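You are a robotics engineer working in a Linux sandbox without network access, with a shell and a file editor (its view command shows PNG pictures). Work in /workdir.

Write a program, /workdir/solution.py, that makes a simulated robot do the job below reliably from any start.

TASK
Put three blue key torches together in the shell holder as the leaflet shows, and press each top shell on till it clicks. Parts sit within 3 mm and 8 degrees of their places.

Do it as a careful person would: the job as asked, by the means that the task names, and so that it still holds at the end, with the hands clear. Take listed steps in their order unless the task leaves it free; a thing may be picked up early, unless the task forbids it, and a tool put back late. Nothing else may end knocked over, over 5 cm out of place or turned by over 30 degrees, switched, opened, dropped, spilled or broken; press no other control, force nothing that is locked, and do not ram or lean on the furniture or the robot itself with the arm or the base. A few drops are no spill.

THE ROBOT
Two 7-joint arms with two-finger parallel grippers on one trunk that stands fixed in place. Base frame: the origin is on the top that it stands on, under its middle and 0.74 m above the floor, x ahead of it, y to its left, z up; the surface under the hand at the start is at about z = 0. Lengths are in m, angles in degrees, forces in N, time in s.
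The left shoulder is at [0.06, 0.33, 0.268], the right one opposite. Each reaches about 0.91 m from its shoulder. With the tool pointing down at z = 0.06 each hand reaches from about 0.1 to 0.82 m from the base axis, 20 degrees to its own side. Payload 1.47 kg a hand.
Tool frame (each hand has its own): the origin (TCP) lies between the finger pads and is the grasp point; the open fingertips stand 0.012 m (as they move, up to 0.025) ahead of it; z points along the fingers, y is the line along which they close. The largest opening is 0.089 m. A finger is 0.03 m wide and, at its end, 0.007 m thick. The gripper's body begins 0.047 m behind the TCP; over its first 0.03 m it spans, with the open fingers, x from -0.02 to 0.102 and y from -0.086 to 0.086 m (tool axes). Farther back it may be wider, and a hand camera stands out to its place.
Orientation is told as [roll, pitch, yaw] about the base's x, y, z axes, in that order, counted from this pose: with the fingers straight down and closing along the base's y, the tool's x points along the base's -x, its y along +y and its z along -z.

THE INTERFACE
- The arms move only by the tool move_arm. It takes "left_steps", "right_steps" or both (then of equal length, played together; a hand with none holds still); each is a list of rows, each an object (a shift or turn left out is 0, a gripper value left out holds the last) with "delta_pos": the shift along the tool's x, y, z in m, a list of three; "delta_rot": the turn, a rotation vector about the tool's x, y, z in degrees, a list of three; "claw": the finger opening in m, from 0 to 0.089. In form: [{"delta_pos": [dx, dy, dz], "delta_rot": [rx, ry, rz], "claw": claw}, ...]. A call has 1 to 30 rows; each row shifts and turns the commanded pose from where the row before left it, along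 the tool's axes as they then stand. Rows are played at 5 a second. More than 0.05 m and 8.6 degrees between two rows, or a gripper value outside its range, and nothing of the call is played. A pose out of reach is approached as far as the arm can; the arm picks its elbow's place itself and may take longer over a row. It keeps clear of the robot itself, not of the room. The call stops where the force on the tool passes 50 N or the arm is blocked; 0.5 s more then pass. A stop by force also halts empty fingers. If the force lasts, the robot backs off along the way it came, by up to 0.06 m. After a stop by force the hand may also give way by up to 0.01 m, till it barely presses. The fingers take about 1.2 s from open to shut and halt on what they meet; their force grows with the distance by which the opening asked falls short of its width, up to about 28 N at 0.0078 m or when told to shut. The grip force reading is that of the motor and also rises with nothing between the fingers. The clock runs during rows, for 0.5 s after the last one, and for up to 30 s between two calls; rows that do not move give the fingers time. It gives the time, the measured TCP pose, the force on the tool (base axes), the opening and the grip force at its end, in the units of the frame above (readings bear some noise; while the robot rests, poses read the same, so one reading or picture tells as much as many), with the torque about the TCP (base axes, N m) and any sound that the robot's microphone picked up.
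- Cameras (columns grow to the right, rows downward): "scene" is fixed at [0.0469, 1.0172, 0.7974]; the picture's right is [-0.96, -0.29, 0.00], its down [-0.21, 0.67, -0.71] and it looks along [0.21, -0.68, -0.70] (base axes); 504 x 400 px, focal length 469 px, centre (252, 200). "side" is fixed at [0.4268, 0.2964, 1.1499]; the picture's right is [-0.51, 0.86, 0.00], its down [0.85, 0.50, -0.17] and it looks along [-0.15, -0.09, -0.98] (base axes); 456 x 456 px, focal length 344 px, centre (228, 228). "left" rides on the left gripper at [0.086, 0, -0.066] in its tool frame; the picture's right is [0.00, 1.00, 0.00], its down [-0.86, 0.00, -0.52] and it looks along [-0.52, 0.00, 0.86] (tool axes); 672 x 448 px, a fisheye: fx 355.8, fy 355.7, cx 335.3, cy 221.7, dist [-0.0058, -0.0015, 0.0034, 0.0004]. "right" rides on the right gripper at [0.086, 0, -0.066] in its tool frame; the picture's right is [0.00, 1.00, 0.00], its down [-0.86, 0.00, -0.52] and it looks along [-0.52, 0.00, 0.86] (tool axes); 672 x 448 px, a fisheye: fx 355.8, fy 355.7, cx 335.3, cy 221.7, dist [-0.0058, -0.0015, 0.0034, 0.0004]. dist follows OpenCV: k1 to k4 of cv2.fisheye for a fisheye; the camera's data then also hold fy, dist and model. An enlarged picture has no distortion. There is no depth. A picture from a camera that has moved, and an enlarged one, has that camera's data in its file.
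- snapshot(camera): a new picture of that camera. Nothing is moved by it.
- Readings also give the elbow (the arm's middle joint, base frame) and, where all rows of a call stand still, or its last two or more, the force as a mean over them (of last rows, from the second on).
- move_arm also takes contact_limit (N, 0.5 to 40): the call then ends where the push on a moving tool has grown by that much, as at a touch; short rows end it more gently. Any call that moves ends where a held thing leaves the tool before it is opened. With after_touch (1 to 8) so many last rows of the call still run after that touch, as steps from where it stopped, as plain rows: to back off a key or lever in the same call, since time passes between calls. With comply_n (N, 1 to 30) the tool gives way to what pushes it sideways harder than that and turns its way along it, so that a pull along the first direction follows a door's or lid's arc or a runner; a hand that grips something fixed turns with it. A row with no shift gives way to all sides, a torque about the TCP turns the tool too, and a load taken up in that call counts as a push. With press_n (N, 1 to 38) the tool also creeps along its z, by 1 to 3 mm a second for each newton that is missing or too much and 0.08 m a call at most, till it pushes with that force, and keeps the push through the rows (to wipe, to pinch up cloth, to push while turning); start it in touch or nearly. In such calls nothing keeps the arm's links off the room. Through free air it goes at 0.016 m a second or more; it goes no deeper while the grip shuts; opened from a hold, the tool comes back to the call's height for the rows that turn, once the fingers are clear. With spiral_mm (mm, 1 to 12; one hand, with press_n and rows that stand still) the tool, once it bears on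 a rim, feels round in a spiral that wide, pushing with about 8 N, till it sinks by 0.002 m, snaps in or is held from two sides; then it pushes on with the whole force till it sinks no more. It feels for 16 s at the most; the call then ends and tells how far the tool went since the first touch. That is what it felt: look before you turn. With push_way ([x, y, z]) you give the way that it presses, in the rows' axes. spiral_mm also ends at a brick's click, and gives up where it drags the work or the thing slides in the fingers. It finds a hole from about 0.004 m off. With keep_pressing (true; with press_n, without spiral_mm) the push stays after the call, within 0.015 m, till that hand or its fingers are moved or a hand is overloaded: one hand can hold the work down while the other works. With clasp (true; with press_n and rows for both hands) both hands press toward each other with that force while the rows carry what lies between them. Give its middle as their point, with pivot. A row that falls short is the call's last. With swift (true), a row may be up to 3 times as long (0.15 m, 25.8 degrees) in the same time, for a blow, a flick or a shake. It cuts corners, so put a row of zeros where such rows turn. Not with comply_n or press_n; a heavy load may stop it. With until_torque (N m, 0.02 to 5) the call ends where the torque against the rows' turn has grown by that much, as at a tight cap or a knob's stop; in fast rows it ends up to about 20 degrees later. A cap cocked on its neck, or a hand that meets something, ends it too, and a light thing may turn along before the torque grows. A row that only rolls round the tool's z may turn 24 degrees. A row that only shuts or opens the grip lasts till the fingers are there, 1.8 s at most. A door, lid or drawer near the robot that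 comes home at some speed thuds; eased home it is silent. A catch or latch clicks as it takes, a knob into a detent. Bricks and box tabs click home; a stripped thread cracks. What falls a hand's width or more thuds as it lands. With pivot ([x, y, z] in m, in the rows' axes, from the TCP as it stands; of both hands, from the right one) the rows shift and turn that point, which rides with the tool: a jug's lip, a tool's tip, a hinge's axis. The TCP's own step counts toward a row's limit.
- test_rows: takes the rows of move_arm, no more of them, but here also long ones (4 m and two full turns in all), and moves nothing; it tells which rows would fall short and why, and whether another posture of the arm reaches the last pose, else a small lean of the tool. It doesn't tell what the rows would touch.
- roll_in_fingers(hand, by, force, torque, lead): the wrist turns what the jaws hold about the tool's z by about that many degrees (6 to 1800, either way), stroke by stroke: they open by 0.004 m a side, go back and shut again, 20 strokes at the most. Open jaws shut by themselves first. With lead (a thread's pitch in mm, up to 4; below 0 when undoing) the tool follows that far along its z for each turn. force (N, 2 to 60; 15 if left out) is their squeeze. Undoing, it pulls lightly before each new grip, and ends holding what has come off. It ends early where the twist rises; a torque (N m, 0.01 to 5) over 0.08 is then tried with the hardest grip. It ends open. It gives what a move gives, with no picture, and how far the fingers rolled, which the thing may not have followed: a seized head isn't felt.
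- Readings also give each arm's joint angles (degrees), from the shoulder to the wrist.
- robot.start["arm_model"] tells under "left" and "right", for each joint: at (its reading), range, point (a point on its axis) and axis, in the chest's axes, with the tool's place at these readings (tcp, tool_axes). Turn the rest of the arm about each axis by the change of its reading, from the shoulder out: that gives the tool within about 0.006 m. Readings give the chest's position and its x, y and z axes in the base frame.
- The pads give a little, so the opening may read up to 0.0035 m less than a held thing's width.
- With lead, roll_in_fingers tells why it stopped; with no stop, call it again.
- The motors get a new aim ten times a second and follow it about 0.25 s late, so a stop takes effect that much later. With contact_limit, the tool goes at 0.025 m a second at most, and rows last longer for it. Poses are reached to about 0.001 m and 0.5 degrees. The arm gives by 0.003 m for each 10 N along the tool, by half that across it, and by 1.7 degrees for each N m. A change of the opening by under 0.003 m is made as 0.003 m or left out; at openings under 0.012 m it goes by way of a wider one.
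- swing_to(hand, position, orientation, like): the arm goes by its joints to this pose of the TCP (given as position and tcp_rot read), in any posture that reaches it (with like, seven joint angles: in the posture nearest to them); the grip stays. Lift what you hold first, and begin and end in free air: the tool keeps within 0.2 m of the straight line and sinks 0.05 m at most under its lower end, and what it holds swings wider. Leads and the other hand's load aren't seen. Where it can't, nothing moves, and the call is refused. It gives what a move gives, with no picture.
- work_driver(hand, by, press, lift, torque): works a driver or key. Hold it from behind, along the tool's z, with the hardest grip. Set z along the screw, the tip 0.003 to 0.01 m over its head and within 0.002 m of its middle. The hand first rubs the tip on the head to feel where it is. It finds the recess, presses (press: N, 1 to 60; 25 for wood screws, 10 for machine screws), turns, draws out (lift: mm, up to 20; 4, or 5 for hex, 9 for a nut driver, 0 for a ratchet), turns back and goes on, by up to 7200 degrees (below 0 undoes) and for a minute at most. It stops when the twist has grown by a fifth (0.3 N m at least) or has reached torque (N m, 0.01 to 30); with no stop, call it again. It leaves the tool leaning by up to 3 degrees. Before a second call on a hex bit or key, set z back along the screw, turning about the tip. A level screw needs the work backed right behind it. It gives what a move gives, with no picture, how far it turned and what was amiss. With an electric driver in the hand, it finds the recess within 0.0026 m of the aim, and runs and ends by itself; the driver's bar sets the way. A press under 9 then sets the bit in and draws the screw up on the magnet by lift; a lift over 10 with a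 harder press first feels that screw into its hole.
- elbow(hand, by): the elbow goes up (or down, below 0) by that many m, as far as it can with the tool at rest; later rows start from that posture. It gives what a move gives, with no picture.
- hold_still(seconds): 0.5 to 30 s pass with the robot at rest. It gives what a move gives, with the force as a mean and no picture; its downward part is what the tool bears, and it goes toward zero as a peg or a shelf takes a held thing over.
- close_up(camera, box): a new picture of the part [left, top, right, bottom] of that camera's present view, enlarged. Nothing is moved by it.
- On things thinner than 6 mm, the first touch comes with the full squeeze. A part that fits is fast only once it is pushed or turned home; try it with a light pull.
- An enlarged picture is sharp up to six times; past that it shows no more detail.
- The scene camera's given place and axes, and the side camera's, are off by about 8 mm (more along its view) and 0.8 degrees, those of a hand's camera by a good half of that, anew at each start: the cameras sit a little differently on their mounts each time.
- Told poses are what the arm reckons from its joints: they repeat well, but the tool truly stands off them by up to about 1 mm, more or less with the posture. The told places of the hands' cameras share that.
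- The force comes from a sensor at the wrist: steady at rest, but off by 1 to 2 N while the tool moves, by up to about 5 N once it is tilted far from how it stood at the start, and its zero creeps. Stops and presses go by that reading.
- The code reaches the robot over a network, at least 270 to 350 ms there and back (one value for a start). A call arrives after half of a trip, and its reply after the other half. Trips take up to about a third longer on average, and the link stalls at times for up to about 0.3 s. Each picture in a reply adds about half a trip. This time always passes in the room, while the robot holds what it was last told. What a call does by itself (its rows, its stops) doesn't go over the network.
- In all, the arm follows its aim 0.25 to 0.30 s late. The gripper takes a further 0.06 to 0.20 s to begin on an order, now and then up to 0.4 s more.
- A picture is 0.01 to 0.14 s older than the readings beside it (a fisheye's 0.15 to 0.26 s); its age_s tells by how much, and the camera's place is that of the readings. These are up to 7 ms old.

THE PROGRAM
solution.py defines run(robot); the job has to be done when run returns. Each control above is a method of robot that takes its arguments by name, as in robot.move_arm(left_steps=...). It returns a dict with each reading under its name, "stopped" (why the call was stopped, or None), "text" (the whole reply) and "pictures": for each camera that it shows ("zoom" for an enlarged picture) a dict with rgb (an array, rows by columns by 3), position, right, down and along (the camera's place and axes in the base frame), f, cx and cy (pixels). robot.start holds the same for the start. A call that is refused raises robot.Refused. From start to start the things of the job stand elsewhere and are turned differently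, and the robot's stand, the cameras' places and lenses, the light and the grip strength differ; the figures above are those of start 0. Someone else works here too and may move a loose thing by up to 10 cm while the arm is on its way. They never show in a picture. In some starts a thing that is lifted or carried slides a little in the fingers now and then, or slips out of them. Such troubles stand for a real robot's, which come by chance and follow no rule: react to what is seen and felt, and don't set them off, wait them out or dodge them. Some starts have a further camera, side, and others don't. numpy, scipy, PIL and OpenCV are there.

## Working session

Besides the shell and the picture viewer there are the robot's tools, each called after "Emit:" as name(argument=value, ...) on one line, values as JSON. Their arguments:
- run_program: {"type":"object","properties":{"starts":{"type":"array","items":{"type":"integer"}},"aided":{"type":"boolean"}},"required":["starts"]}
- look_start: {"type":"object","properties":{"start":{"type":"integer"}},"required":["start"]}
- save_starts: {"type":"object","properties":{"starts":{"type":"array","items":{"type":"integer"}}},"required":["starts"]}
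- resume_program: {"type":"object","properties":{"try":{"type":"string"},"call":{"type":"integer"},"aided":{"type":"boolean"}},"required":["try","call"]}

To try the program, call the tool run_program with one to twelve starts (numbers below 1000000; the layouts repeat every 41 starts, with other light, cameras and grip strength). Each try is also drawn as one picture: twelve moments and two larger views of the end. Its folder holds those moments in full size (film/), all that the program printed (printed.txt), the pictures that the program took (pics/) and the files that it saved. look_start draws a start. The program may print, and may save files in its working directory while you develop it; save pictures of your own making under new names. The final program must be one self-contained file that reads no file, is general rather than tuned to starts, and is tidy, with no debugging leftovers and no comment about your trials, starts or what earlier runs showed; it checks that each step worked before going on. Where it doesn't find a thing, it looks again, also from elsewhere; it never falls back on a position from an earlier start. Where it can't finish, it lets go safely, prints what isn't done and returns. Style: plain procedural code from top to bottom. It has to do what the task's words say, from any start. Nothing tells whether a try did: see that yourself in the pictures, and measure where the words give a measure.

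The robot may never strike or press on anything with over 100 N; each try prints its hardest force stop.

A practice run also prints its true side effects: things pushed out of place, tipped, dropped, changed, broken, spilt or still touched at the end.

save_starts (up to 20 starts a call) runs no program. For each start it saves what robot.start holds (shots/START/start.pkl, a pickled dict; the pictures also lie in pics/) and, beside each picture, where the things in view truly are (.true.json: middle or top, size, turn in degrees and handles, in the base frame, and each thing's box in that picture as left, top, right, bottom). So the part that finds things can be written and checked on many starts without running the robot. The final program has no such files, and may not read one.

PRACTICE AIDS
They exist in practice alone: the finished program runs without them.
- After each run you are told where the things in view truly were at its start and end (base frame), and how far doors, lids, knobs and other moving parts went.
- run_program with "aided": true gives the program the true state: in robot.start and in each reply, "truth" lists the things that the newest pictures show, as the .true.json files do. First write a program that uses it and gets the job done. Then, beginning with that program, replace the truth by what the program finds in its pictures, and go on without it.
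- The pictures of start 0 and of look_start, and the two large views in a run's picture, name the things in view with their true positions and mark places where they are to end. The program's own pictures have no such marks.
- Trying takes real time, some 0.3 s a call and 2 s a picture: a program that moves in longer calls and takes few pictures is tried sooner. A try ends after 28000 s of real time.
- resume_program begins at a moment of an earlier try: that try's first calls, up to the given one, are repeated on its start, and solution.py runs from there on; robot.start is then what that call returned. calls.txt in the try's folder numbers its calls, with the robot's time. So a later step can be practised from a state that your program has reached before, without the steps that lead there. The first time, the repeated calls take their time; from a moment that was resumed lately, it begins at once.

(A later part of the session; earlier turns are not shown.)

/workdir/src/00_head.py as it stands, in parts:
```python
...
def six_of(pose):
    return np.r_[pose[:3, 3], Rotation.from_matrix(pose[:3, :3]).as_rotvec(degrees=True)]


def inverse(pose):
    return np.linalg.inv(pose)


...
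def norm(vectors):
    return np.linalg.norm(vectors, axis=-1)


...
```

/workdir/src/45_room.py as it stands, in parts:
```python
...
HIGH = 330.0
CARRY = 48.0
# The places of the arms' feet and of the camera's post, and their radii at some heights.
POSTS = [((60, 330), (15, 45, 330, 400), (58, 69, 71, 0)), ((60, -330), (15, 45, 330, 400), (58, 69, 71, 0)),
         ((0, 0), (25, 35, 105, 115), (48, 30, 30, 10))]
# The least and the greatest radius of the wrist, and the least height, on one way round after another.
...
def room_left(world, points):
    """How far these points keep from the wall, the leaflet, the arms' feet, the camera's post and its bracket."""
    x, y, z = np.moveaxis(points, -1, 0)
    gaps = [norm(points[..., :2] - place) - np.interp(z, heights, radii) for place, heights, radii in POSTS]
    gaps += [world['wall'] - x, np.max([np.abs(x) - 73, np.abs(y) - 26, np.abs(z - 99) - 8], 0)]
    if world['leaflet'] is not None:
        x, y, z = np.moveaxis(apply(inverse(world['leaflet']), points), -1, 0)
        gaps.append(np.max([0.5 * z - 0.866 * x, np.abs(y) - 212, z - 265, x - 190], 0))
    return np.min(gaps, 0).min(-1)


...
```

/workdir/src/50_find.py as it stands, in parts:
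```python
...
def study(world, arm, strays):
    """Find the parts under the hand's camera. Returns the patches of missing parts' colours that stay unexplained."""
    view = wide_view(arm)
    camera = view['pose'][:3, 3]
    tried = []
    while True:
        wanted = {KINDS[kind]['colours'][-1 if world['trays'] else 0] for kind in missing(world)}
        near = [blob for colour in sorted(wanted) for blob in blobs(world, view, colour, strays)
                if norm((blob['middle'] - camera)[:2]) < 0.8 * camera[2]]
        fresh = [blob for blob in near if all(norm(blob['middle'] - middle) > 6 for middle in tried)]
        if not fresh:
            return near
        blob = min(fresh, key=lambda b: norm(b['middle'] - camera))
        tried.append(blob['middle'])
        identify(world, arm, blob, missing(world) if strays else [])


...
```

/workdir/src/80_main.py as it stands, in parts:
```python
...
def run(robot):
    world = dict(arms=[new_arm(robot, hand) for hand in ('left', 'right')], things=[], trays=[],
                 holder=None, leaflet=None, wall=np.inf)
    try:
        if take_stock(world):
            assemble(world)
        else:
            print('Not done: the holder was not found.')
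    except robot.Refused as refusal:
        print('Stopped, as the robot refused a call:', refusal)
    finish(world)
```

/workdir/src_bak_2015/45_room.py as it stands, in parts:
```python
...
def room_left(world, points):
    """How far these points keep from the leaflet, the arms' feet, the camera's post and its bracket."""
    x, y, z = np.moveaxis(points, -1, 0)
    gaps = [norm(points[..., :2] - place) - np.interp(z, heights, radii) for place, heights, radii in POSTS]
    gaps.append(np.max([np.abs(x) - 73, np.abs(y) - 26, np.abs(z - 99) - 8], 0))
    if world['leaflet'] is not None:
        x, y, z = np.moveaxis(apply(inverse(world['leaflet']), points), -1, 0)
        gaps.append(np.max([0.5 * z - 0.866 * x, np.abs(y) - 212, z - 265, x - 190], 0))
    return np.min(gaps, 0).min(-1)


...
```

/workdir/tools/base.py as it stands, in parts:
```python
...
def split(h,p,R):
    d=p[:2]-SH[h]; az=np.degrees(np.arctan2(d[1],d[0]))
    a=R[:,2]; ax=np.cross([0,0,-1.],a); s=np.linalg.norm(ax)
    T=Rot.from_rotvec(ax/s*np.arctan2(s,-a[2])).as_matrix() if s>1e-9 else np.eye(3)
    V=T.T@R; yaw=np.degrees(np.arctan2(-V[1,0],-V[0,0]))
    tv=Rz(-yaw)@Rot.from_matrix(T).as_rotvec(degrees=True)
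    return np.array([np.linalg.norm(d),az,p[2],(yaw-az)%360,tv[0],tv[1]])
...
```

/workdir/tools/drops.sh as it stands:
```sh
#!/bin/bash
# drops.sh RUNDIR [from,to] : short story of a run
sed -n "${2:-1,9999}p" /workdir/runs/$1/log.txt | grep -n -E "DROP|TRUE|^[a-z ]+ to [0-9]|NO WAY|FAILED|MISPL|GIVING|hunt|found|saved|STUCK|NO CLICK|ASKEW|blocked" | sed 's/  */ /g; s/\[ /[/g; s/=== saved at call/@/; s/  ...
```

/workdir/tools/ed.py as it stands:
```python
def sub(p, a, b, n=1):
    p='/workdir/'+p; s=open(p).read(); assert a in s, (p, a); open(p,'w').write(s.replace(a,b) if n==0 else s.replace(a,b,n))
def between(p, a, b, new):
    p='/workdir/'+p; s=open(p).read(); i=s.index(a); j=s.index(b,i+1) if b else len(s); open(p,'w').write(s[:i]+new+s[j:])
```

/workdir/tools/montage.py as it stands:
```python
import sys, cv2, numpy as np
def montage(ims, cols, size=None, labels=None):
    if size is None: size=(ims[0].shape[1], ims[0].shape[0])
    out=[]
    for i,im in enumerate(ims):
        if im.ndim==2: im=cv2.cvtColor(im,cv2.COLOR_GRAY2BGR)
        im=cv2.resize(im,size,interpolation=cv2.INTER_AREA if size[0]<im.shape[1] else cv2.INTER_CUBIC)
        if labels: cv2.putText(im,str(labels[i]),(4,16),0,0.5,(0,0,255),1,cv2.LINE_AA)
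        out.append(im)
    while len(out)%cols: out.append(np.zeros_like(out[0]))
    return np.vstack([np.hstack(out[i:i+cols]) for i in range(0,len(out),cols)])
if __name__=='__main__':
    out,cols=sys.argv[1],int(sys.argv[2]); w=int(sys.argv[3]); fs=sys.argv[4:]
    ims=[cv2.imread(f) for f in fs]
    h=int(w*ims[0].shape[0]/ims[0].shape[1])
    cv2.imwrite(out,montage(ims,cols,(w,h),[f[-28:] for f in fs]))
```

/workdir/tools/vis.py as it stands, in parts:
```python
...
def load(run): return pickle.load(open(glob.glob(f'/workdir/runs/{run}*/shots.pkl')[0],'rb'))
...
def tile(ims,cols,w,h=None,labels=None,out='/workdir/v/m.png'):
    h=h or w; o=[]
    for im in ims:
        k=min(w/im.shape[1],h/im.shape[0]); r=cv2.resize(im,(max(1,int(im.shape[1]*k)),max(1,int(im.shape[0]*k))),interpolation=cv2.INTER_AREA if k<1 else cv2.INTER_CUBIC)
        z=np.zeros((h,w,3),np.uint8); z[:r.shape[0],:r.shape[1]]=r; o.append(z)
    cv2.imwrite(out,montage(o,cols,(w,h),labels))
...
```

```bash
cd /workdir; cat src/10_mesh.py src/15_models.py src/20_fit.py; cat tools/vis.py tools/see.py
```

```text
# ------------------------------------------------------------------ meshes


def loft(rings, closed=True, caps=False):
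    """A surface through rows of points, as vertices, triangles and wires."""
    rings = np.asarray(rings, float)
    index = np.arange(rings.size // 3).reshape(rings.shape[:2])
    a = index if closed else index[:, :-1]
    b = np.roll(index, -1, 1)[:, :a.shape[1]]
    faces = [np.stack([a[:-1], b[:-1], b[1:]], -1), np.stack([a[:-1], b[1:], a[1:]], -1)]
    if caps:
        faces += [np.stack([np.full(len(r) - 2, r[0]), r[1:-1], r[2:]], -1) for r in index[[0, -1]]]
    return rings.reshape(-1, 3), np.vstack([f.reshape(-1, 3) for f in faces]), np.zeros((0, 2), int)


def wire(line, z, closed=True):
    """A level line that shows as an edge and hides nothing."""
    a = np.arange(len(line) - (not closed))
    return np.c_[line, np.full(len(line), z)], np.zeros((0, 3), int), np.c_[a, (a + 1) % len(line)]


def moved(pose, piece):
    return (apply(pose, piece[0]),) + piece[1:]


def rectangle(x0, x1, y0, y1):
    return np.array([(x0, y0), (x1, y0), (x1, y1), (x0, y1)], float)


def circle(radius, count=24):
    angles = np.arange(count) * 2 * np.pi / count
    return radius * np.c_[np.cos(angles), np.sin(angles)]


def rounded(x0, x1, y0, y1, radius):
    """The outline at this distance round a rectangle."""
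    angles = np.radians(np.arange(16) // 4 * 90 + np.arange(16) % 4 * 30)
    return np.repeat(rectangle(x1, x0, y1, y0), 4, 0) + radius * np.c_[np.cos(angles), np.sin(angles)]


def grid(*ranges):
    """Points all over a box, at most 8 mm apart."""
    axes = [np.linspace(a, b, int(np.ceil((b - a) / 8)) + 1) for a, b in ranges]
    return np.stack(np.meshgrid(*axes), -1).reshape(-1, 3)


def prism(line, z0, z1):
    return loft([wire(line, z)[0] for z in (z0, z1)], caps=True)


def box(x0, x1, y0, y1, z0, z1):
    return prism(rectangle(x0, x1, y0, y1), z0, z1)


def lathe(profile, count=24, caps=True):
    """A body round the z axis, from (z, radius) pairs."""
    return loft([wire(circle(r, count), z)[0] for z, r in profile], caps=caps)


def mesh(pieces):
    """Join pieces, list each edge with the two vertices that face it, and strew a cloud of points over the edges."""
    starts = np.cumsum([0] + [len(p[0]) for p in pieces])
    points = np.vstack([p[0] for p in pieces])
    faces = np.vstack([p[1] + s for p, s in zip(pieces, starts)])
    facing = {tuple(w + s): [] for p, s in zip(pieces, starts) for w in p[2]}
    for face in faces:
        for k in range(3):
            facing.setdefault(tuple(sorted(np.delete(face, k))), []).append(face[k])
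    edges = np.array(list(facing))
    wings = np.array([w if len(w) == 2 else e for e, w in facing.items()])
    along = points[edges[:, 1]] - points[edges[:, 0]]
    n0, n1 = (np.cross(along, points[w] - points[edges[:, 0]]) for w in wings.T)
    sharp = -(n0 * n1).sum(1) <= np.cos(np.radians(50)) * norm(n0) * norm(n1)
    cloud = np.vstack([np.linspace(a, b, int(norm(b - a)) + 2) for a, b in points[edges]])
    cloud = cloud[np.unique(np.rint(cloud / [2, 2, 1]), axis=0, return_index=True)[1]]
    return dict(points=points, faces=faces, edges=edges, wings=wings, sharp=sharp, cloud=cloud)


def middle_of(model):
    return (model['points'].min(0) + model['points'].max(0)) / 2


def size_of(model):
    return norm(model['points'] - middle_of(model)).max()


# ------------------------------------------------------------------ the parts, as measured in close pictures

RIM = 16.0
PLATE = 8.0
BOARD = 4.0
NEST_PITCH = 80.0
ON_TRAY = 12.7

# Sections of a shell: x, its two sides at the rim and its depth, before its side and back are cut flat.
SECTIONS = np.array([
    (-43.8, -1.0, 4.3, 2.6), (-43.4, -3.6, 6.8, 3.8), (-42.7, -6.2, 9.65, 5.65), (-41.5, -9.0, 12.4, 7.7),
    (-39.5, -12.1, 15.45, 9.9), (-37, -14.65, 18.05, 11.9), (-34, -16.95, 20.3, 13.6), (-31, -18.7, 21.95, 14.75),
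    (-28, -20.0, 23.2, 15.65), (-24, -21.2, 24.4, 16.45), (-19, -21.9, 25.2, 17.15), (-13, -22.2, 25.5, 17.45),
    (-7, -21.9, 25.25, 17.3), (-2, -21.15, 24.5, 16.7), (2, -20.1, 23.4, 15.8), (5, -18.8, 22.15, 15.0),
    (8, -17.15, 20.45, 13.9), (11, -15.0, 18.2, 13.2), (13, -14.05, 16.2, 13.5), (15, -14.1, 14.3, 13.65),
    (18, -14.6, 14.6, 14.4), (22, -15.5, 15.5, 15.3), (26, -16.3, 16.3, 16.1), (43.5, -16.35, 16.35, 16.15),
    (44.2, -15.75, 15.75, 15.8)])
FLAT_SIDE = -18.9
OUTLINE = np.vstack([SECTIONS[::-1, [0, 2]], SECTIONS[:, [0, 1]]])
OUTLINE[:, 1] = 0.55 * np.logaddexp(OUTLINE[:, 1] / 0.55, FLAT_SIDE / 0.55)
HOLE = circle(1) * [13.83, 4.18] + [-15.0, 14.0] - np.outer(2 * circle(1)[:, 0] ** 2 - 1, [0, 0.56])
NOTCH = shift(7.4, 15.26, 12.0) @ turn(z=-38.5)
ALONG_X = turn(y=90)


def inset(line, by):
    along = np.gradient(line, axis=0)
    return line + by * along[:, ::-1] * [-1, 1] / norm(along)[:, None]


def dome(sense):
    """A shell's outside; sense is 1 for the top shell and -1 for the bottom one."""
    x, low, high, depth = SECTIONS.T[:, :, None]
    power = np.interp(x, [8, 18], [0.9, 0.99])
    across, up = circle(1, 32)[:17].T
    y = (high + low + (high - low) * np.sign(across) * np.abs(across) ** power) / 2
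    y = 0.55 * np.logaddexp(y / 0.55, FLAT_SIDE / 0.55)
    z = -0.55 * np.logaddexp(-depth * np.abs(up) ** power / 0.55, -16.15 / 0.55)
    return loft(np.stack([x + 0 * y, y, RIM + sense * z], -1), closed=False)


def lip(x, sense):
    return moved(shift(z=RIM) @ ALONG_X, wire(circle(12.42)[:13, ::-1] * [-sense, 1], x, False))


def bottom_shell():
    inner, collar = inset(OUTLINE, 1.57), inset(HOLE, -1.57)
    inner[[1, -2], 0] = 42.6
    pieces = [dome(-1), lip(44.2, -1), lip(42.65, -1)]
    pieces += [wire(part, RIM, False) for part in (inner[1:6], inner[9:24], inner[26:-1])]
    pieces += [wire(HOLE, RIM), wire(collar, RIM)]
    pieces += [box(x - 1.55, x + 1.55, y, y + 2, 7, 13.05) for x in (-21.03, -3.11) for y in (-13.64, 2.93)]
    pieces += [box(-28.8, -26.84, -9.0, 0.95, 7, 13.05), box(11.77, 13.6, -4, 4, 7, 13.05),
               box(17.26, 19.33, -4.95, 4.95, 7, 14.1), box(-36.4, -34.6, -3, 6.3, 11.7, 15.6)]
    pieces += [box(19.7, 24.3, y, y + 2.94, 11, 14.1) for y in (-12.8, 9.86)]
    pieces += [moved(NOTCH, box(x, x + 3.45, -3.5, -1.65, 0, 3.5)) for x in (-6.45, 3.0)]
    post = lathe([(12, 2.73), (RIM, 2.73), (RIM, 1.07), (18.4, 1.07), (19.2, 0.5)], 10)
    return mesh(pieces + [moved(shift(x, y), post) for x, y in ((15.92, 9.35), (15.92, -9.35), (-34.43, -7.98))])


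def top_shell():
    return mesh([dome(1), lip(44.2, 1)])


def cell_module():
    return mesh([box(-18.4, 10.1, -8.8, 3.46, 0, 17.85), box(-18.9, 19.1, 3.46, 5.09, 0, 17.85),
                 box(11.6, 17.6, 5.09, 7.9, 6, 11.85), wire(rectangle(-15, 6.65, -5, 1.45), 17.85),
                 moved(shift(14.6, 0, 9) @ turn(x=-90), lathe([(7.9, 1.8), (9.15, 1.8)], 10))])


def reflector():
    profile = [(-11, 8.75), (-10.19, 9.56), (-8.41, 9.56), (-8.41, 5.66), (-5.88, 5.66), (-3, 8.21), (0.5, 10.35),
               (4, 11.98), (7.28, 12.86), (7.28, 13.88), (10.75, 13.88), (10.75, 12.53), (-4.9, 3.0)]
    return mesh([moved(ALONG_X, lathe(profile))])


def button():
    rings = [wire(rounded(-2.77, 2.77, -2.02, 2.02, radius), y)[0]
             for y, radius in ((-0.09, 1.76), (4.24, 1.76), (5.12, 1.52), (5.76, 0.88), (6.0, 0.15))]
    return mesh([box(-2.45, 2.45, -5.9, -2.19, 0, 7.55), box(-6.56, 6.56, -2.19, -0.09, 0, 7.55),
                 moved(shift(z=3.78) @ turn(x=-90), loft(rings, caps=True))])


def swivel_ring():
    loop = [(-1.02, 13.1), (-1.02, 14.6), (-0.7, 14.9), (0.7, 14.9), (1.02, 14.6), (1.02, 13.1), (-1.02, 13.1)]
    barrel = [(3.82, 2.62), (6.86, 4.24), (13.96, 4.24), (14.85, 3.35), (14.85, 1.94), (18.81, 1.94),
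              (18.81, 3.35), (19.7, 4.24), (22.07, 4.24), (22.96, 3.35)]
    return mesh([moved(shift(-8.2), lathe(loop, 32, False)), moved(ALONG_X, lathe(barrel, 16))])


def holder(nests):
    """The printed outlines on the plate, whose top is z = 0."""
    lines = inset(OUTLINE, 0.08), inset(HOLE, 0.15)
    return mesh([wire(line + [0, k * NEST_PITCH], 0) for k in nests for line in lines])


def finger():
    """A pad and its backing; the origin is at the middle of the tip, and y points away from the other finger."""
    return mesh([moved(turn(x=90), prism(rounded(-11.87, 11.87, -35.23, -3.57, 2.85), -2.09, 0.04)),
                 moved(turn(x=90), prism(rounded(-12.76, 12.76, -36.24, -2.69, 2.96), -7.08, -2.09))])


def leaflet():
    """The corners of the leaning card and of its foot; its front edge lies along y."""
    return np.array([(x, y, z) for y in (-212, 212) for x, z in ((0, 0), (150, 265), (190, 0))], float)


def holder_body():
    """Points on the plate, and on the pins and blocks that stand round the nests."""
    places = [(-39.5, 19), (-39.5, -15.8), (35.5, 19.3), (35.5, -19.3), (47.5, 13.3), (47.5, -13.3)]
    nest = np.vstack([prism(circle(3, 8) + place, 8, 16)[0] for place in places] + [BLOCK])
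    return np.vstack([grid((-99, 62), (-129, 129), (0, 0))] + [nest + [0, k * NEST_PITCH, 0] for k in (-1, 0, 1)])


# For each kind of part, in the leaflet's order: its mesh, its colours, its place in the torch, the directions
# that can point down as it rests (the usual one first), and the turns that leave its shape as it is.
KINDS = {
    'bottom shell': dict(model=bottom_shell(), colours=['blue'], seat=shift(),
                         downs=[(0, 0, -1), (0, 0, 1)], twins=[shift()]),
    'cell module': dict(model=cell_module(), colours=['pale'], seat=shift(-7.7, -2.5, 7.07),
                        downs=[(0, 0, -1), (0, -1, 0), (-0.12, 1, 0), (0, 0, 1)], twins=[shift()]),
    'reflector': dict(model=reflector(), colours=['pale'], seat=shift(31, 0, RIM),
                      downs=[(-0.25, 0, -1), (1, 0, 0), (-1, 0, 0)], twins=[turn(x=a) for a in range(0, 360, 30)]),
    'button': dict(model=button(), colours=['pink'], seat=NOTCH @ shift(0, 1.44, 0.1),
                   downs=[(0, 0, -1), (0, -1, 0), (0, 1, 0), (1, 0.45, 0)], twins=[shift(), shift(z=7.55) @ turn(y=180)]),
    'swivel ring': dict(model=swivel_ring(), colours=['tray', 'pale'], seat=shift(-60.2, 1.65, RIM),
                        downs=[(-0.107, 0, -1)], twins=[shift(), turn(x=180)]),
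    'top shell': dict(model=top_shell(), colours=['blue'], seat=shift(),
                      downs=[(0, 0, -1), (0, 0, 1)], twins=[shift()]),
}
HOLDER = holder((-1, 0, 1))
NEST = holder((0,))
BLOCK = grid((-86, -74), (-5, 8), (0, 15))
HOLDER_BODY = holder_body()
TRAY = np.vstack([grid((-31, 77), (-29, 29), (0, BOARD)), grid((-25, -19), (-5, 5), (8, 11.7)), grid((3, 20), (-6, 6), (8.5, 8.5)),
                  grid((43, 50), (-12.5, 12.5), (8, 17)), grid((61, 70), (-13.5, 13.5), (8, 8))])


# ------------------------------------------------------------------ fitting meshes to pictures


def pixels(view, points):
    """Where points of the camera's frame show in the picture."""
    x, y, z = np.moveaxis(points, -1, 0)
    if 'dist' not in view:
        z = np.maximum(z, 1.0)
        return np.stack([view['f'] * x / z, view['f'] * y / z], -1) + view['centre']
    radius = np.hypot(x, y) + 1e-9
    angle = np.arctan2(radius, z)
    scale = view['f'] * angle * np.polyval(np.r_[view['dist'][::-1], 1], np.minimum(angle, 1.3) ** 2) / radius
    return np.stack([x * scale, y * scale], -1) + view['centre']


def cross2(a, b):
    return a[..., 0] * b[..., 1] - a[..., 1] * b[..., 0]


def hidden(points, triangles):
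    """Which points lie behind one of the triangles; all in the camera's frame."""
    triangles = triangles[(triangles[..., 2] > 5).all(1)]
    spots = points[:, :2] / points[:, 2:]
    corners = triangles[..., :2] / triangles[..., 2:]
    inside = ((spots[:, None] >= corners.min(1)) & (spots[:, None] <= corners.max(1))).all(2)
    i, k = np.nonzero(inside)
    arms = corners[k] - spots[i, None]
    shares = cross2(np.roll(arms, -1, 1), np.roll(arms, -2, 1))
    shares /= shares.sum(1, keepdims=True) + 1e-15
    behind = (shares > -1e-6).all(1) & ((shares / triangles[k, :, 2]).sum(1) * (points[i, 2] - 0.6) > 1)
    return np.bincount(i[behind], minlength=len(points)) > 0


def in_picture(view, points):
    """Which points of the camera's frame lie within the picture."""
    spots = pixels(view, points)
    return ((spots > 4) & (spots < view['size'] - 5)).all(-1) & (points[..., 2] > 20)


def share_in_sight(view, points):
    seen = apply(inverse(view['pose']), points)
    seen = seen[in_picture(view, seen)]
    return np.sum(~hidden(seen, view['screens'])) / len(points)


def edge_samples(model, pose, view, count):
    """Points along the model's edges that the camera sees, and the edges' normals in the picture.

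    pose is the model's place in the camera's frame.
    """
    points = apply(pose, model['points'])
    spots = pixels(view, points)
    a, b = model['edges'].T
    along = spots[b] - spots[a]
    sides = [cross2(along, spots[w] - spots[a]) for w in model['wings'].T]
    length = np.cumsum(norm(along) * (model['sharp'] | (sides[0] * sides[1] > 0)))
    at = (np.arange(count) + 0.5) * length[-1] / count
    k = np.searchsorted(length, at)
    share = ((length[k] - at) / norm(along[k]))[:, None]
    seen = points[a[k]] * share + points[b[k]] * (1 - share)
    good = in_picture(view, seen)
    good[good] = ~hidden(seen[good], np.vstack([points[model['faces']], view['screens']]))
    normals = along[k, ::-1] * [1, -1] / norm(along[k])[:, None]
    return apply(inverse(pose), seen[good]), normals[good]


def lookup(image, spots):
    """The image's values at fractional pixels; spots has three or more axes."""
    flat = spots.reshape(spots.shape[0], -1, 2).astype(np.float32)
    values = cv2.remap(image, flat, None, cv2.INTER_LINEAR, borderMode=cv2.BORDER_REPLICATE)
    return values.reshape(spots.shape[:-1] + image.shape[2:])


def edge_strength(view, slope):
    """From 0 to 1, how surely this change of colour per pixel is an edge."""
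    return slope ** 2 / (slope ** 2 + view['faint'] ** 2)


def edge_offers(view, spots, normals, reach):
    """The strongest edges along each normal: how many pixels away, and how sure."""
    steps = np.arange(-reach - 2, reach + 3)
    beside = np.arange(-4, 5, 2)[:, None] * (normals[:, None, ::-1] * [1, -1])
    lines = spots[:, None, None] + steps[:, None, None] * normals[:, None, None] + beside[:, None]
    colours = lookup(view['image'], lines).mean(2)
    slope = norm(colours[:, 2:] - colours[:, :-2]) / 2
    left, middle, right = slope[:, :-2], slope[:, 1:-1], slope[:, 2:]
    peaks = np.where((middle > left) & (middle >= right), middle, 0)
    places = steps[2:-2] + np.clip(0.5 * (left - right) / np.minimum(left + right - 2 * middle, -1e-6), -1, 1)
    best = np.argsort(-peaks, 1)[:, :4]
    return np.take_along_axis(places, best, 1), edge_strength(view, np.take_along_axis(peaks, best, 1))


def fit(model, views, place, values, leeway, spreads=(1.0, 0.4, 0.15), count=900):
    """Change the values till the model's edges lie on the pictures' edges.

    place(values, view) is the model's pose in that camera's frame. leeway is how far each
    value may stray from 0, and spreads how far off the edges may lie in each round.
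    Returns the values and the share of the edges that was found.
    """
    values = np.array(values, float)
    found = 0.0
    finest = 0.8 * norm(apply(place(values, views[0]), middle_of(model))) / views[0]['f']
    for spread in np.maximum(spreads, finest):
        sets = []
        for view in views:
            pose = place(values, view)
            points, normals = edge_samples(model, pose, view, count)
            if len(points) < 20:
                continue
            seen = apply(pose, points)
            grain = np.median(seen[:, 2]) / view['f']
            spots = pixels(view, seen)
            places, sure = edge_offers(view, spots, normals, int(2.5 * spread / grain) + 2)
            sets.append((view, points, normals * grain, spots, places * grain, sure))
        if not sets:
            return values, 0.0
        places, sure = (np.vstack([s[k] for s in sets]) for k in (4, 5))

        def offsets(v):
            return np.concatenate([((pixels(view, apply(place(v, view), points)) - spots) * normals).sum(1)
                                   for view, points, normals, spots, _, _ in sets])

        start = values.copy()
        base = offsets(start)
        slopes = np.stack([(offsets(start + d) - base) / 0.01 for d in 0.01 * np.eye(len(start))], 1)
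        for width in np.geomspace(spread, max(0.45 * spread, 0.1), 12):
            misses = places - (slopes @ (values - start))[:, None]
            votes = sure * np.exp(-0.5 * (misses / width) ** 2)
            found = votes.max(1).mean()
            votes /= votes.sum(1, keepdims=True) + 0.25
            trust = 60 * len(sets) / len(votes) / (0.03 + 0.5 * width) ** 2
            normal = trust * (slopes.T * votes.sum(1)) @ slopes + np.diag(1 / np.square(leeway))
            values += np.linalg.solve(normal, trust * slopes.T @ (votes * misses).sum(1) - values / np.square(leeway))
    return values, found


def refine(model, views, pose, leeway, spreads=(1.0, 0.4, 0.15), axes=None, count=900):
    """The pose near this one that fits best, and the share of the edges found.

    leeway is along and about the axes, which are level and follow the model's x unless given.
    """
    frame = turn(z=yaw_of(pose)) if axes is None else axes.copy()
    frame[:3, 3] = apply(pose, middle_of(model))
    rest = inverse(frame) @ pose
    values, found = fit(model, views, lambda v, view: inverse(view['pose']) @ frame @ pose_from(v) @ rest,
                        np.zeros(6), np.array(leeway, float), spreads, count)
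    return frame @ pose_from(values) @ rest, found


def best_fit(model, views, guesses, leeway, axes=None):
    """The best of the fits that begin at these guesses; of two alike, the one nearer to the first guess."""
    def merit(result):
        return result[1] - 0.005 * sum(gap_between(guesses[0], result[0]))

    rough = [refine(model, views, guess, leeway, (1.5, 0.8, 0.4, 0.25), axes, 250) for guess in guesses]
    rough = sorted(rough, key=merit)[-3:]
    return max((refine(model, views, pose, leeway, (0.6, 0.3, 0.15), axes) for pose, _ in rough), key=merit)


def overhead(view, middle, half, grain):
    """The same picture as a camera at its place would take it straight down.

    It shows a square round the middle, with grain mm to a pixel at the middle's height.
    """
    place = view['pose'][:3, 3]
    steps = np.arange(-half, half + grain / 2, grain)
    ground = middle + np.stack(np.broadcast_arrays(steps, -steps[:, None], 0.0), -1)
    seen = apply(inverse(view['pose']), ground)
    spots = pixels(view, seen)
    coarser = grain * view['f'] / norm(middle - place)
    image = cv2.GaussianBlur(view['image'], (0, 0), max(0.5 * coarser - 0.4, 0.01))
    free = np.ones(image.shape[:2], np.uint8)
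    for triangle in view['screens']:
        cv2.fillConvexPoly(free, np.rint(pixels(view, triangle)).astype(np.int32), 0)
    shown = in_picture(view, seen) & (lookup(free, spots) > 0)
    pose = shift(*place) @ turn(x=180)
    return dict(f=(place[2] - middle[2]) / grain, centre=((place - ground[0, 0]) * [1, -1, 0])[:2] / grain,
                image=lookup(image, spots), faint=view['faint'] + 3, pose=pose, ground=ground, shown=shown,
                size=np.array(shown.shape), screens=apply(inverse(pose) @ view['pose'], view['screens']))


def search(model, view, guess, reach, swing, count=3):
    """The poses that match best among those within reach mm and swing degrees of the guess."""
    middle, size = apply(guess, middle_of(model)), size_of(model)
    grain = max(0.25 + size / 60, 0.8 * norm(middle - view['pose'][:3, 3]) / view['f'])
    span = int(reach / grain) + 1
    top = overhead(view, middle, 1.4 * size + reach + 4 * grain, grain)
    slopes = np.stack([cv2.Sobel(top['image'], cv2.CV_32F, *d) / 8 for d in ((1, 0), (0, 1))], -1)
    whole = norm(norm(slopes)) + 1e-6
    maps = []
    for normal in circle(1, 24)[:12]:
        slope = norm(slopes @ normal)
        match = edge_strength(top, slope) * (slope / whole) ** 6 * top['shown']
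        maps.append(np.pad(cv2.GaussianBlur(match, (0, 0), 0.8), span))
    windows = np.lib.stride_tricks.sliding_window_view(np.array(maps), (2 * span + 1,) * 2, (1, 2))
    turns = int(swing / np.degrees(2 * grain / size))
    poses = [shift(*middle) @ turn(z=yaw) @ shift(*-middle) @ guess
             for yaw in np.linspace(-swing, swing, 2 * turns + 3)]
    scores = np.zeros((len(poses),) + windows.shape[3:])
    for pose, score in zip(poses, scores):
        seen = inverse(top['pose']) @ pose
        points, normals = edge_samples(model, seen, top, 240)
        columns, rows = np.rint(pixels(top, apply(seen, points))).astype(int).T
        bins = np.rint(np.arctan2(normals[:, 1], normals[:, 0]) * 12 / np.pi).astype(int) % 12
        score += windows[bins, rows, columns].sum(0) / (len(bins) + 10)
    peaks = np.flatnonzero(scores == ndimage.maximum_filter(scores, (7, 9, 9), mode='nearest'))
    best = np.unravel_index(peaks[np.argsort(-scores.flat[peaks])[:count]], scores.shape)
    return [shift((column - span) * grain, (span - row) * grain) @ poses[k] for k, row, column in zip(*best)]


def locate(model, view, guess, reach, swing, leeway, count=3):
    """Search, then fit: poses with the share of the edges found, the best first."""
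    spreads = np.geomspace(0.4 + size_of(model) / 50, 0.2, 3)
    fits = [refine(model, [view], pose, leeway, spreads) for pose in search(model, view, guess, reach, swing, count)]
    return sorted(fits, key=lambda result: -result[1])
import sys,glob,pickle
sys.path.insert(0,'/workdir/tools')
from montage import montage
for f in sorted(glob.glob('/workdir/src/[0-8]*.py')): exec(compile(open(f).read(),f,'exec'))
def load(run): return pickle.load(open(glob.glob(f'/workdir/runs/{run}*/shots.pkl')[0],'rb'))
def oldview(s):
    he=np.load(f"/workdir/tools/he0_{s['hand']}.npy")[:6]
    A=np.stack([s['right'],s['down'],s['along']],1); U,_,V=np.linalg.svd(A); T=np.eye(4); T[:3,:3]=U@V; T[:3,3]=np.array(s['position'])*1000
    img=cv2.GaussianBlur(s['rgb'].astype(np.float32),(0,0),1.0)
    return dict(f=s['f'],centre=np.array([s['cx'],s['cy']])-0.5,told=T,pose=T@pose_from(he),image=img,rgb=s['rgb'],faint=2.5,screens=np.zeros((0,3,3)))
def draw(view,items,scale=1.0,crop=True,flip=True):
    im=cv2.resize(np.ascontiguousarray(view['rgb'][:,:,::-1]),None,fx=scale,fy=scale,interpolation=cv2.INTER_CUBIC); allp=[]
    for k,(model,T) in enumerate(items):
        pts,n=edge_samples(model,T,view,2000)
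        uv=(pixels(view,apply(T,pts))+0.5)*scale-0.5; allp.append(uv)
        for u in uv: cv2.circle(im,(int(u[0]*16),int(u[1]*16)),10,[(0,0,255),(0,255,255),(255,0,255)][k%3],-1,cv2.LINE_AA,4)
    allp=np.vstack(allp)
    if crop and len(allp):
        lo=np.maximum(allp.min(0)-15,0).astype(int); hi=(allp.max(0)+15).astype(int); im=im[lo[1]:hi[1],lo[0]:hi[0]]
    return np.ascontiguousarray(im[::-1,::-1]) if flip else im
def tile(ims,cols,w,h=None,labels=None,out='/workdir/v/m.png'):
    h=h or w; o=[]
    for im in ims:
        k=min(w/im.shape[1],h/im.shape[0]); r=cv2.resize(im,(max(1,int(im.shape[1]*k)),max(1,int(im.shape[0]*k))),interpolation=cv2.INTER_AREA if k<1 else cv2.INTER_CUBIC)
        z=np.zeros((h,w,3),np.uint8); z[:r.shape[0],:r.shape[1]]=r; o.append(z)
    cv2.imwrite(out,montage(o,cols,(w,h),labels))
def shapefit(build,p0,psig,views,T0,spreads=(1.2,0.7,0.4,-1,0.3,0.2,0.15,0.12),count=2500,vsig=(0.5,0.5,0.4,0.1,0.1,0.15),gsig=(2,2,.3,.3,.3,2)):
    """fit shape parameters together with one common and one per-view pose"""
    p0=np.array(p0,float); p=p0.copy(); g=np.zeros(6); x=np.zeros((len(views),6)); nv=len(views)
    free=False
    for spread in spreads:
        if spread<0: free=True; continue
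        m=build(p); dm=[build(p+d)['points'] for d in 0.01*np.eye(len(p))]
        J=[];PL=[];SU=[]
        for i,v in enumerate(views):
            pl=lambda g,xi: inverse(v['pose'])@T0@pose_from(g)@pose_from(xi)
            T=pl(g,x[i]); pts,n=edge_samples(m,T,v,count)
            a,b=m['points'][m['edges'][:,0]],m['points'][m['edges'][:,1]]; ab=b-a
            ks=[];ts=[]
            for q in pts:
                t=np.clip(((q-a)*ab).sum(1)/((ab*ab).sum(1)+1e-12),0,1); k=norm(a+ab*t[:,None]-q).argmin(); ks.append(k); ts.append(t[k])
            ks=np.array(ks); ts=np.array(ts)[:,None]; at=lambda P:P[m['edges'][ks,0]]*(1-ts)+P[m['edges'][ks,1]]*ts
            seen=apply(T,pts); grain=np.median(seen[:,2])/v['f']; sp=pixels(v,seen)
            off=lambda T,P:((pixels(v,apply(T,P))-sp)*n).sum(1)*grain
            places,sure=edge_offers(v,sp,n,int(2.5*spread/grain)+2)
            j=np.zeros((len(pts),len(p)+6+6*nv))
            for k in range(len(p)): j[:,k]=off(T,at(dm[k]))/0.01
            for k,d in enumerate(0.01*np.eye(6)): j[:,len(p)+k]=off(pl(g+d,x[i]),pts)/0.01; j[:,len(p)+6+6*i+k]=off(pl(g,x[i]+d),pts)/0.01
            J.append(j);PL.append(places*grain);SU.append(sure)
        J=np.vstack(J);PL=np.vstack(PL);SU=np.vstack(SU)
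        z0=np.r_[p-p0,g,x.ravel()]; z=z0.copy(); lee=np.r_[(psig if free else 1e-4)*np.ones(len(p)),gsig,np.tile(vsig,nv)]
        for width in np.geomspace(spread,max(0.45*spread,0.08),10):
            mi=PL-(J@(z-z0))[:,None]; vo=SU*np.exp(-.5*(mi/width)**2); found=vo.max(1).mean(); vo/=vo.sum(1,keepdims=True)+0.25
            tr=0.3/(0.03+0.5*width)**2
            z+=np.linalg.solve(tr*(J.T*vo.sum(1))@J+np.diag(1/lee**2),tr*J.T@(vo*mi).sum(1)-z/lee**2)
        p=p0+z[:len(p)]; g=z[len(p):len(p)+6]; x=z[len(p)+6:].reshape(nv,6)
    print('found',round(found,3),'g',np.round(g,2)); print(np.round(x,2))
    return p,[inverse(v['pose'])@T0@pose_from(g)@pose_from(x[i]) for i,v in enumerate(views)]
np.set_printoptions(suppress=True,linewidth=160)
def rect(view,T,F,ext,res=0.04,grid=2):
    """picture of the plane z=0 of frame F (in the model's frame); T is the model in the camera's frame"""
    us=np.arange(ext[0],ext[1],res); vs=np.arange(ext[3],ext[2],-res); U,W=np.meshgrid(us,vs)
    uv=pixels(view,apply(T@F,np.stack([U,W,0*U],-1))).astype(np.float32)
    im=cv2.remap(np.ascontiguousarray(view['rgb'][:,:,::-1]),uv,None,cv2.INTER_CUBIC); o=im.copy()
    for u in range(int(np.ceil(ext[0]/grid))*grid,int(ext[1])+1,grid):
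        x=int(round((u-ext[0])/res)); cv2.line(o,(x,0),(x,len(vs)),(0,255,255),1); cv2.putText(im,str(u),(x+2,12),0,0.45,(0,0,255),1,cv2.LINE_AA)
    for v in range(int(np.ceil(ext[2]/grid))*grid,int(ext[3])+1,grid):
        y=int(round((ext[3]-v)/res)); cv2.line(o,(0,y),(len(us),y),(0,255,255),1); cv2.putText(im,str(v),(2,y-2),0,0.45,(0,0,255),1,cv2.LINE_AA)
    return cv2.addWeighted(im,0.8,o,0.2,0)
import json,os,re
def picview(f,gap=88.9):
    p=json.load(open(f[:-4]+'.json')); p['rgb']=cv2.imread(f)[:,:,::-1]
    M=shift(86.3,0,-65.9)@turn(-24.4,-24.4,87.6)
    v=view_from(dict(pose=camera_pose(p)@inverse(M),eye=M,gap=gap),p); v['rgb']=p['rgb']; return v
def runpics(run,start,pat='*'): return sorted(glob.glob(f'/workdir/runs/{run}_start{start}/pics/{pat}.png'))
def truth(n):
    d={}
    for f in glob.glob(f'/workdir/shots/{n}/pics/*.true.json'):
        j=json.load(open(f))
        for t in (j if isinstance(j,list) else j.get('things',j)): d[(t['name'],tuple(t['centre']))]=t
    return list(d.values())
def trace(*a): print(*a)
np.set_printoptions(precision=2)
def runview(run,start,k,eye=None):
    d=f'/workdir/runs/{run}_start{start}'; m=pickle.load(open(d+'/meta.pkl','rb'))[k]
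    fs=[f for f in sorted(glob.glob(d+'/pics/*.png'),key=lambda f:int(os.path.basename(f).split('_')[0])) if not os.path.basename(f).startswith('000_')]
    f=fs[k+len(fs)-len(pickle.load(open(d+'/meta.pkl','rb')))]
    p=json.load(open(f[:-4]+'.json')); p['rgb']=cv2.imread(f)[:,:,::-1]; assert abs(p['f']-m['f'])<0.2
    v=view_from(dict(m,eye=m['eye'] if eye is None else eye),p); v['rgb']=p['rgb']; return v
def runworld(run,start): return pickle.load(open(f'/workdir/runs/{run}_start{start}/world.pkl','rb'))
def save_hunt(*a): pass
exec(open('/workdir/tools/vis.py').read())
run,s=sys.argv[1],int(sys.argv[2]); ks=[int(k) for k in sys.argv[3:]]
ims=[np.ascontiguousarray(runview(run,s,k)['rgb'][:,:,::-1]) for k in ks]
tile(ims,min(len(ks),3),400,labels=[str(k) for k in ks])
for k in ks: print(k,six_of(runview(run,s,k)['tool']@DOWN).round(0))
```

```bash
cd /workdir; ls shots | tr '\n' ' '; python - <<'E'
exec(open('/workdir/tools/vis.py').read())
ims=[]; ls=[]
for n in (0,3,6,9,12,13,15,18):
    f=glob.glob(f'shots/{n}/pics/*scene.png')
    if f: ims.append(cv2.imread(f[0])); ls.append(str(n))
tile(ims,4,380,300,labels=ls)
E
```

```text
0 1 10 11 12 13 14 15 16 17 18 19 2 3 4 5 6 7 8 9 
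```

View /workdir/v/m.png

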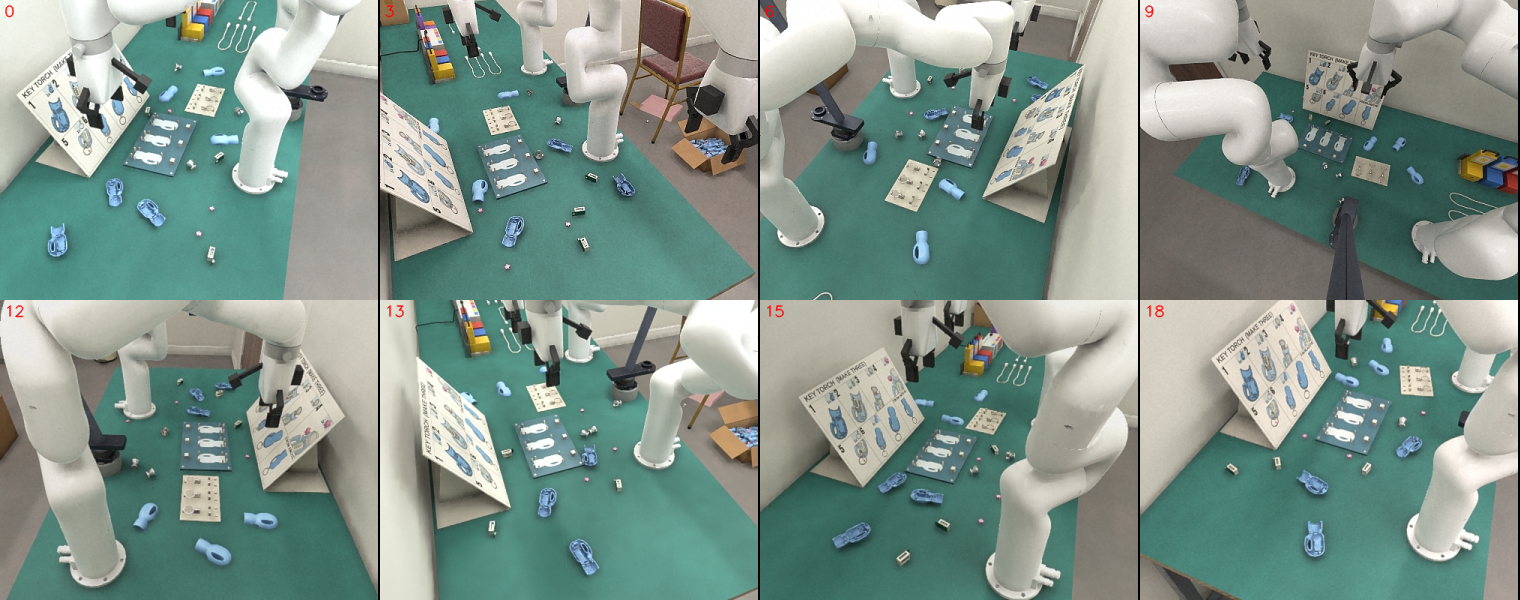

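```bash
cd /workdir; python - <<'E'
exec(open('tools/ed.py').read())
sub('src/45_room.py','''    """How far these points keep from the wall, the leaflet, the arms' feet, the camera's post and its bracket."""''','''    """How far these points keep from the robot's feet, post and bracket, the wall, the leaflet and the stores at the side."""''')
sub('src/45_room.py','''    gaps += [world['wall'] - x, np.max([np.abs(x) - 73, np.abs(y) - 26, np.abs(z - 99) - 8], 0)]
    if world['leaflet'] is not None:
''','''    gaps.append(np.max([np.abs(x) - 73, np.abs(y) - 26, np.abs(z - 99) - 8], 0))
    if world['leaflet'] is not None:
        gaps += [world['wall'] - x, np.maximum(WORK_AREA + 40 - np.abs(y - world['holder'][1, 3]), z - 170)]
''')
sub('src/45_room.py','''CARRY = 48.0
''','''CARRY = 48.0
# How far the table is free to either side of the holder; other work is stored beyond.
WORK_AREA = 580.0
''')
sub('src/50_find.py','''                if norm((blob['middle'] - camera)[:2]) < 0.8 * camera[2]]''','''                if norm((blob['middle'] - camera)[:2]) < 0.8 * camera[2]
                and abs(blob['middle'][1] - world['holder'][1, 3]) < WORK_AREA]''')
sub('src/80_main.py',"holder=None, leaflet=None, wall=np.inf)","holder=None, leaflet=None, wall=None)")
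E
cat > /tmp/a.py <<'E'
exec(open('/workdir/tools/vis.py').read())
for f in sorted(glob.glob('/workdir/runs/0[56][057]_start*')):
    ws=sorted(glob.glob(f+'/world_*.pkl'),key=lambda s:int(s.split('_')[-1][:-4]))
    if not ws: continue
    w=pickle.load(open(ws[0],'rb'))
    ys=np.array([t['pose'][1,3] for t in w['things']])-w['holder'][1,3]
    print(f[-11:],six_of(w['holder']).round(0),ys.min().round(),ys.max().round(),len(ys))
w=pickle.load(open('/workdir/runs/077_start92/world_278.pkl','rb'))
for t in w['things']:
    print(t['kind'],t.get('nest'),six_of(inverse(w['holder'])@t['pose']).round(1),t.get('tries'),t.get('perched'))
E
python /tmp/a.py
```

```text
050_start41 [385. 270.   8.  -0.  -0.  -0.] -438.0 415.0 18
050_start42 [384.  70.   8.  -0.   0.  -0.] -426.0 362.0 18
050_start43 [384. 370.   8.  -0.   0.  -0.] -422.0 388.0 18
050_start44 [384. 271.   8.   0.  -0.   0.] -414.0 369.0 18
050_start45 [334. 120.   8.   0.   0.   0.] -393.0 476.0 18
050_start46 [384. 370.   8.  -0.  -0.   0.] -444.0 444.0 18
057_start47 [385. 170.   9.  -0.  -0.   0.] -432.0 385.0 18
057_start48 [384.  70.   8.   0.   0.   0.] -321.0 411.0 18
057_start49 [385. -30.   8.  -0.  -0.   0.] -379.0 464.0 18
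057_start50 [334. 220.   8.   0.   0.   0.] -466.0 375.0 18
057_start51 [385. -30.   8.  -0.   0.   0.] -431.0 441.0 18
057_start52 [335.  20.   8.  -0.   0.   0.] -454.0 446.0 18
057_start53 [334. 120.   8.   0.   0.   0.] -415.0 437.0 18
060_start52 [335.  20.   8.  -0.   0.   0.] -454.0 95.0 18
065_start54 [384. 170.   8.  -0.  -0.   0.] -421.0 410.0 18
065_start55 [385.  70.   8.  -0.   0.   0.] -462.0 342.0 18
065_start56 [385. -30.   8.   0.   0.   0.] -444.0 410.0 18
065_start57 [384. 119.   8.  -0.   0.  -0.] -431.0 447.0 18
065_start58 [384. 170.   8.   0.   0.   0.] -402.0 403.0 18
065_start59 [384.  20.   8.  -0.   0.  -0.] -463.0 429.0 18
065_start60 [385. 170.   8.  -0.  -0.   0.] -473.0 326.0 18
067_start82 [385. 271.   8.   0.  -0.   0.] -439.0 415.0 18
067_start85 [384. 270.   8.  -0.   0.  -0.] -417.0 369.0 18
067_start88 [384. 170.   9.  -0.   0.   0.] -432.0 385.0 18
067_start91 [334. 220.   8.   0.  -0.   0.] -466.0 376.0 18
bottom shell 1 [-0.9  0.2  0.3 -0.1 -0.2  1.2] 1 False
cell module 1 [-8.3 -2.3  6.4  0.2 -0.2  3.2] 1 False
button None [-128.   440.9   -7.2   -0.4   -0.2  -44.2] None None
bottom shell 2 [ 0.4 80.3  0.6  0.2 -0.3 -0.1] 1 False
button None [-127.5    8.4   -8.1    0.2    0.2   63.2] None None
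button None [-183.9  120.5   -7.7    0.1   -0.2  145.5] None None
cell module 0 [ -6.8 -81.3   6.1   0.2  -0.4  -0.7] 1 False
reflector None [-138.4  -34.4    4.4  -16.    -6.5 -135. ] None None
top shell None [-313.8 -123.5  -22.5    0.6    0.4   23.8] None None
reflector None [-259.4 -225.5    2.9   -0.9  -13.9   -8.5] None None
reflector None [101.4 -73.6   3.3  -6.1 -12.4 -53. ] None None
swivel ring None [-101.4 -312.8    3.9    0.5   -0.1    4. ] None None
swivel ring None [-105.2 -256.8    3.9    0.5   -0.4    4.3] None None
swivel ring None [-108.9 -200.6    4.2    0.3   -0.7    4.4] None None
top shell None [ 122.  -322.5  -24.    -0.1    0.5  124.9] None None
top shell None [ -92.8 -431.6  -24.4   -0.1    0.2  103. ] None None
bottom shell 0 [  0.1 -78.9   0.1   0.1  -0.2  -1. ] 1 False
cell module None [ 14.2  30.5  -0.4   0.3   0.  -49.6] None None
```

```bash
cd /workdir; tools/drops.sh 077_start92 1,420 130 | head -90
```

```text
24: found bottom shell [506.47 250.91 1.15 -0.16 -0.62 -22.49] -22.49 0.72
26: found bottom shell [403.67 160.88 0.88 -0.29 0.19 97.41] 97.41 0.69
28: found cell module [305.35 168.67 -1.11 0.08 -0.45 -95.84] -95.85 0.76
30: found cell module [498.14 116.19 -0.55 -0.13 -0.09 47.83] 47.83 0.81
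32: found button [256.49 410.43 -0.43 -0.55 -0.3 -44.24] -44.24 0.72
34: found bottom shell [193.7 264.91 0.38 -0.1 -0. -33.56] -33.56 0.67
36: found button [256.75 -22.09 -0.46 0.05 0.2 63.17] 63.17 0.81
38: found button [200.46 90.05 -0.3 0.03 -0.05 145.44] 145.44 0.8
40: found cell module [178.99 -0.68 -0.87 0.06 -0.38 -135.63] -135.63 0.81
42: found reflector [245.89 -64.81 12.08 -16.03 -6.66 -135.03] -135.83 0.57
45: found top shell [70.38 -153.87 -14.68 0.53 0.41 23.76] 23.76 0.71
47: found reflector [124.78 -255.84 10.89 -1.05 -13.95 -8.54] -8.58 0.74
49: found reflector [485.64 -104.18 11.11 -6.15 -12.49 -53.07] -53.33 0.78
51: found swivel ring [282.72 -343.23 12.12 0.44 -0.06 3.95] 3.95 0.65
52: found swivel ring [278.91 -287.22 12.02 0.34 -0.45 4.3 ] 4.3 0.63
53: found swivel ring [275.28 -231.09 12.25 0.17 -0.69 4.34] 4.34 0.55
55: found top shell [506.12 -353.08 -15.73 -0.14 0.62 124.91] 124.92 0.81
57: found top shell [291.28 -462.1 -15.97 -0.2 0.28 102.94] 102.94 0.73 58:@ 86
59:bottom shell to 0 right price 0.0 
64: FORCED DROP bottom shell [434.1 17.8 79.8]
74:hunt bottom shell [395.45 46.68 18. ] 20 [(0.6), (0.6), (0.16), (0.16)] [396.31 41. 13.11 6.36 -35.97 -171.5 ]
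75: TRUE [([194.0, 268.0, 10.0], -34.0, 0), ([507.0, 254.0, 10.0], -23.0, 0), ([395.0, 41.0, 22.0], -174.0, 24)] 76:@ 106
77:bottom shell to 0 right price 4.13 relay 86:@ 122
87:bottom shell to 0 right price 0.0  101:@ 142
103:bottom shell to 1 left price 2.0  119:@ 175
120:bottom shell to 2 left price 1.21 relay 129:@ 191
130:bottom shell to 2 right price 1.0  145:@ 218
146:cell module to 0 right price 0.0 
151: FORCED DROP cell module [409.5 -94.7 84.4]
156: found cell module [398.47 -0.03 7.19 0.24 -0.03 -49.61] -49.61 0.72
157: TRUE [([180.0, 1.0, 9.0], -136.0, 0), ([398.0, -1.0, 17.0], -49.0, 0), ([497.0, 117.0, 9.0], 48.0, 0)] 158:@ 233
159:cell module to 0 right price 0.0  174:@ 253
176:cell module to 1 left price 1.31  193:@ 278
194:NO WAY cell module
196: found cell module [398.49 -2.91 7.05 0.14 -0.56 -49.08] -49.08 0.71
197:NO WAY cell module
200: found cell module [397.37 -2.38 6.86 0.12 -0.39 -49.26] -49.26 0.73
201:NO WAY cell module
204: found cell module [397.41 -2.12 6.91 0.15 -0.4 -49.26] -49.26 0.72
205:NO WAY cell module
208: found cell module [397.25 -2.43 6.73 0.19 -0.37 -49.25] -49.25 0.71
209:reflector to 0 left price 0.0 
214: FORCED DROP reflector [265.2 -43.5 84.9]
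219: found reflector [229.06 5.12 10.55 14.13 -8.46 118.25] 118.92 0.84
220: TRUE [([229.0, 5.0, 12.0], 119.0, 17), ([126.0, -253.0, 12.0], -9.0, 17), ([485.0, -104.0, 12.0], -53.0, 14)] 221:@ 308
222:reflector to 0 left price 0.0  238:@ 328
239:reflector to 1 left price 0.0 
250: STUCK
257: STUCK
264: STUCK
271: STUCK
278: STUCK
285: STUCK
286: GIVING UP THIS GRIP 294:@ 399
295:reflector to 1 left price 0.0 
306: STUCK
313: STUCK
320: STUCK
327: STUCK
334: STUCK
341: STUCK
342: GIVING UP THIS GRIP 350:@ 470
351:reflector to 1 left price 0.0 
362: STUCK 374:@ 499
375:button to 0 left price 0.0 
380: FORCED DROP button [286.7 -51.3 75.7]
385: found button [203.39 36.85 -0.31 1.15 0.14 -35. ] -35.0 0.74
386: TRUE [([203.0, 37.0, 4.0], 145.0, 180), ([201.0, 92.0, 4.0], 145.0, 0), ([255.0, 411.0, 4.0], -44.0, 0)] 387:@ 516
388:button to 0 left price 0.0  406:@ 540
407:button to 1 left price 0.0 
418: STUCK
```

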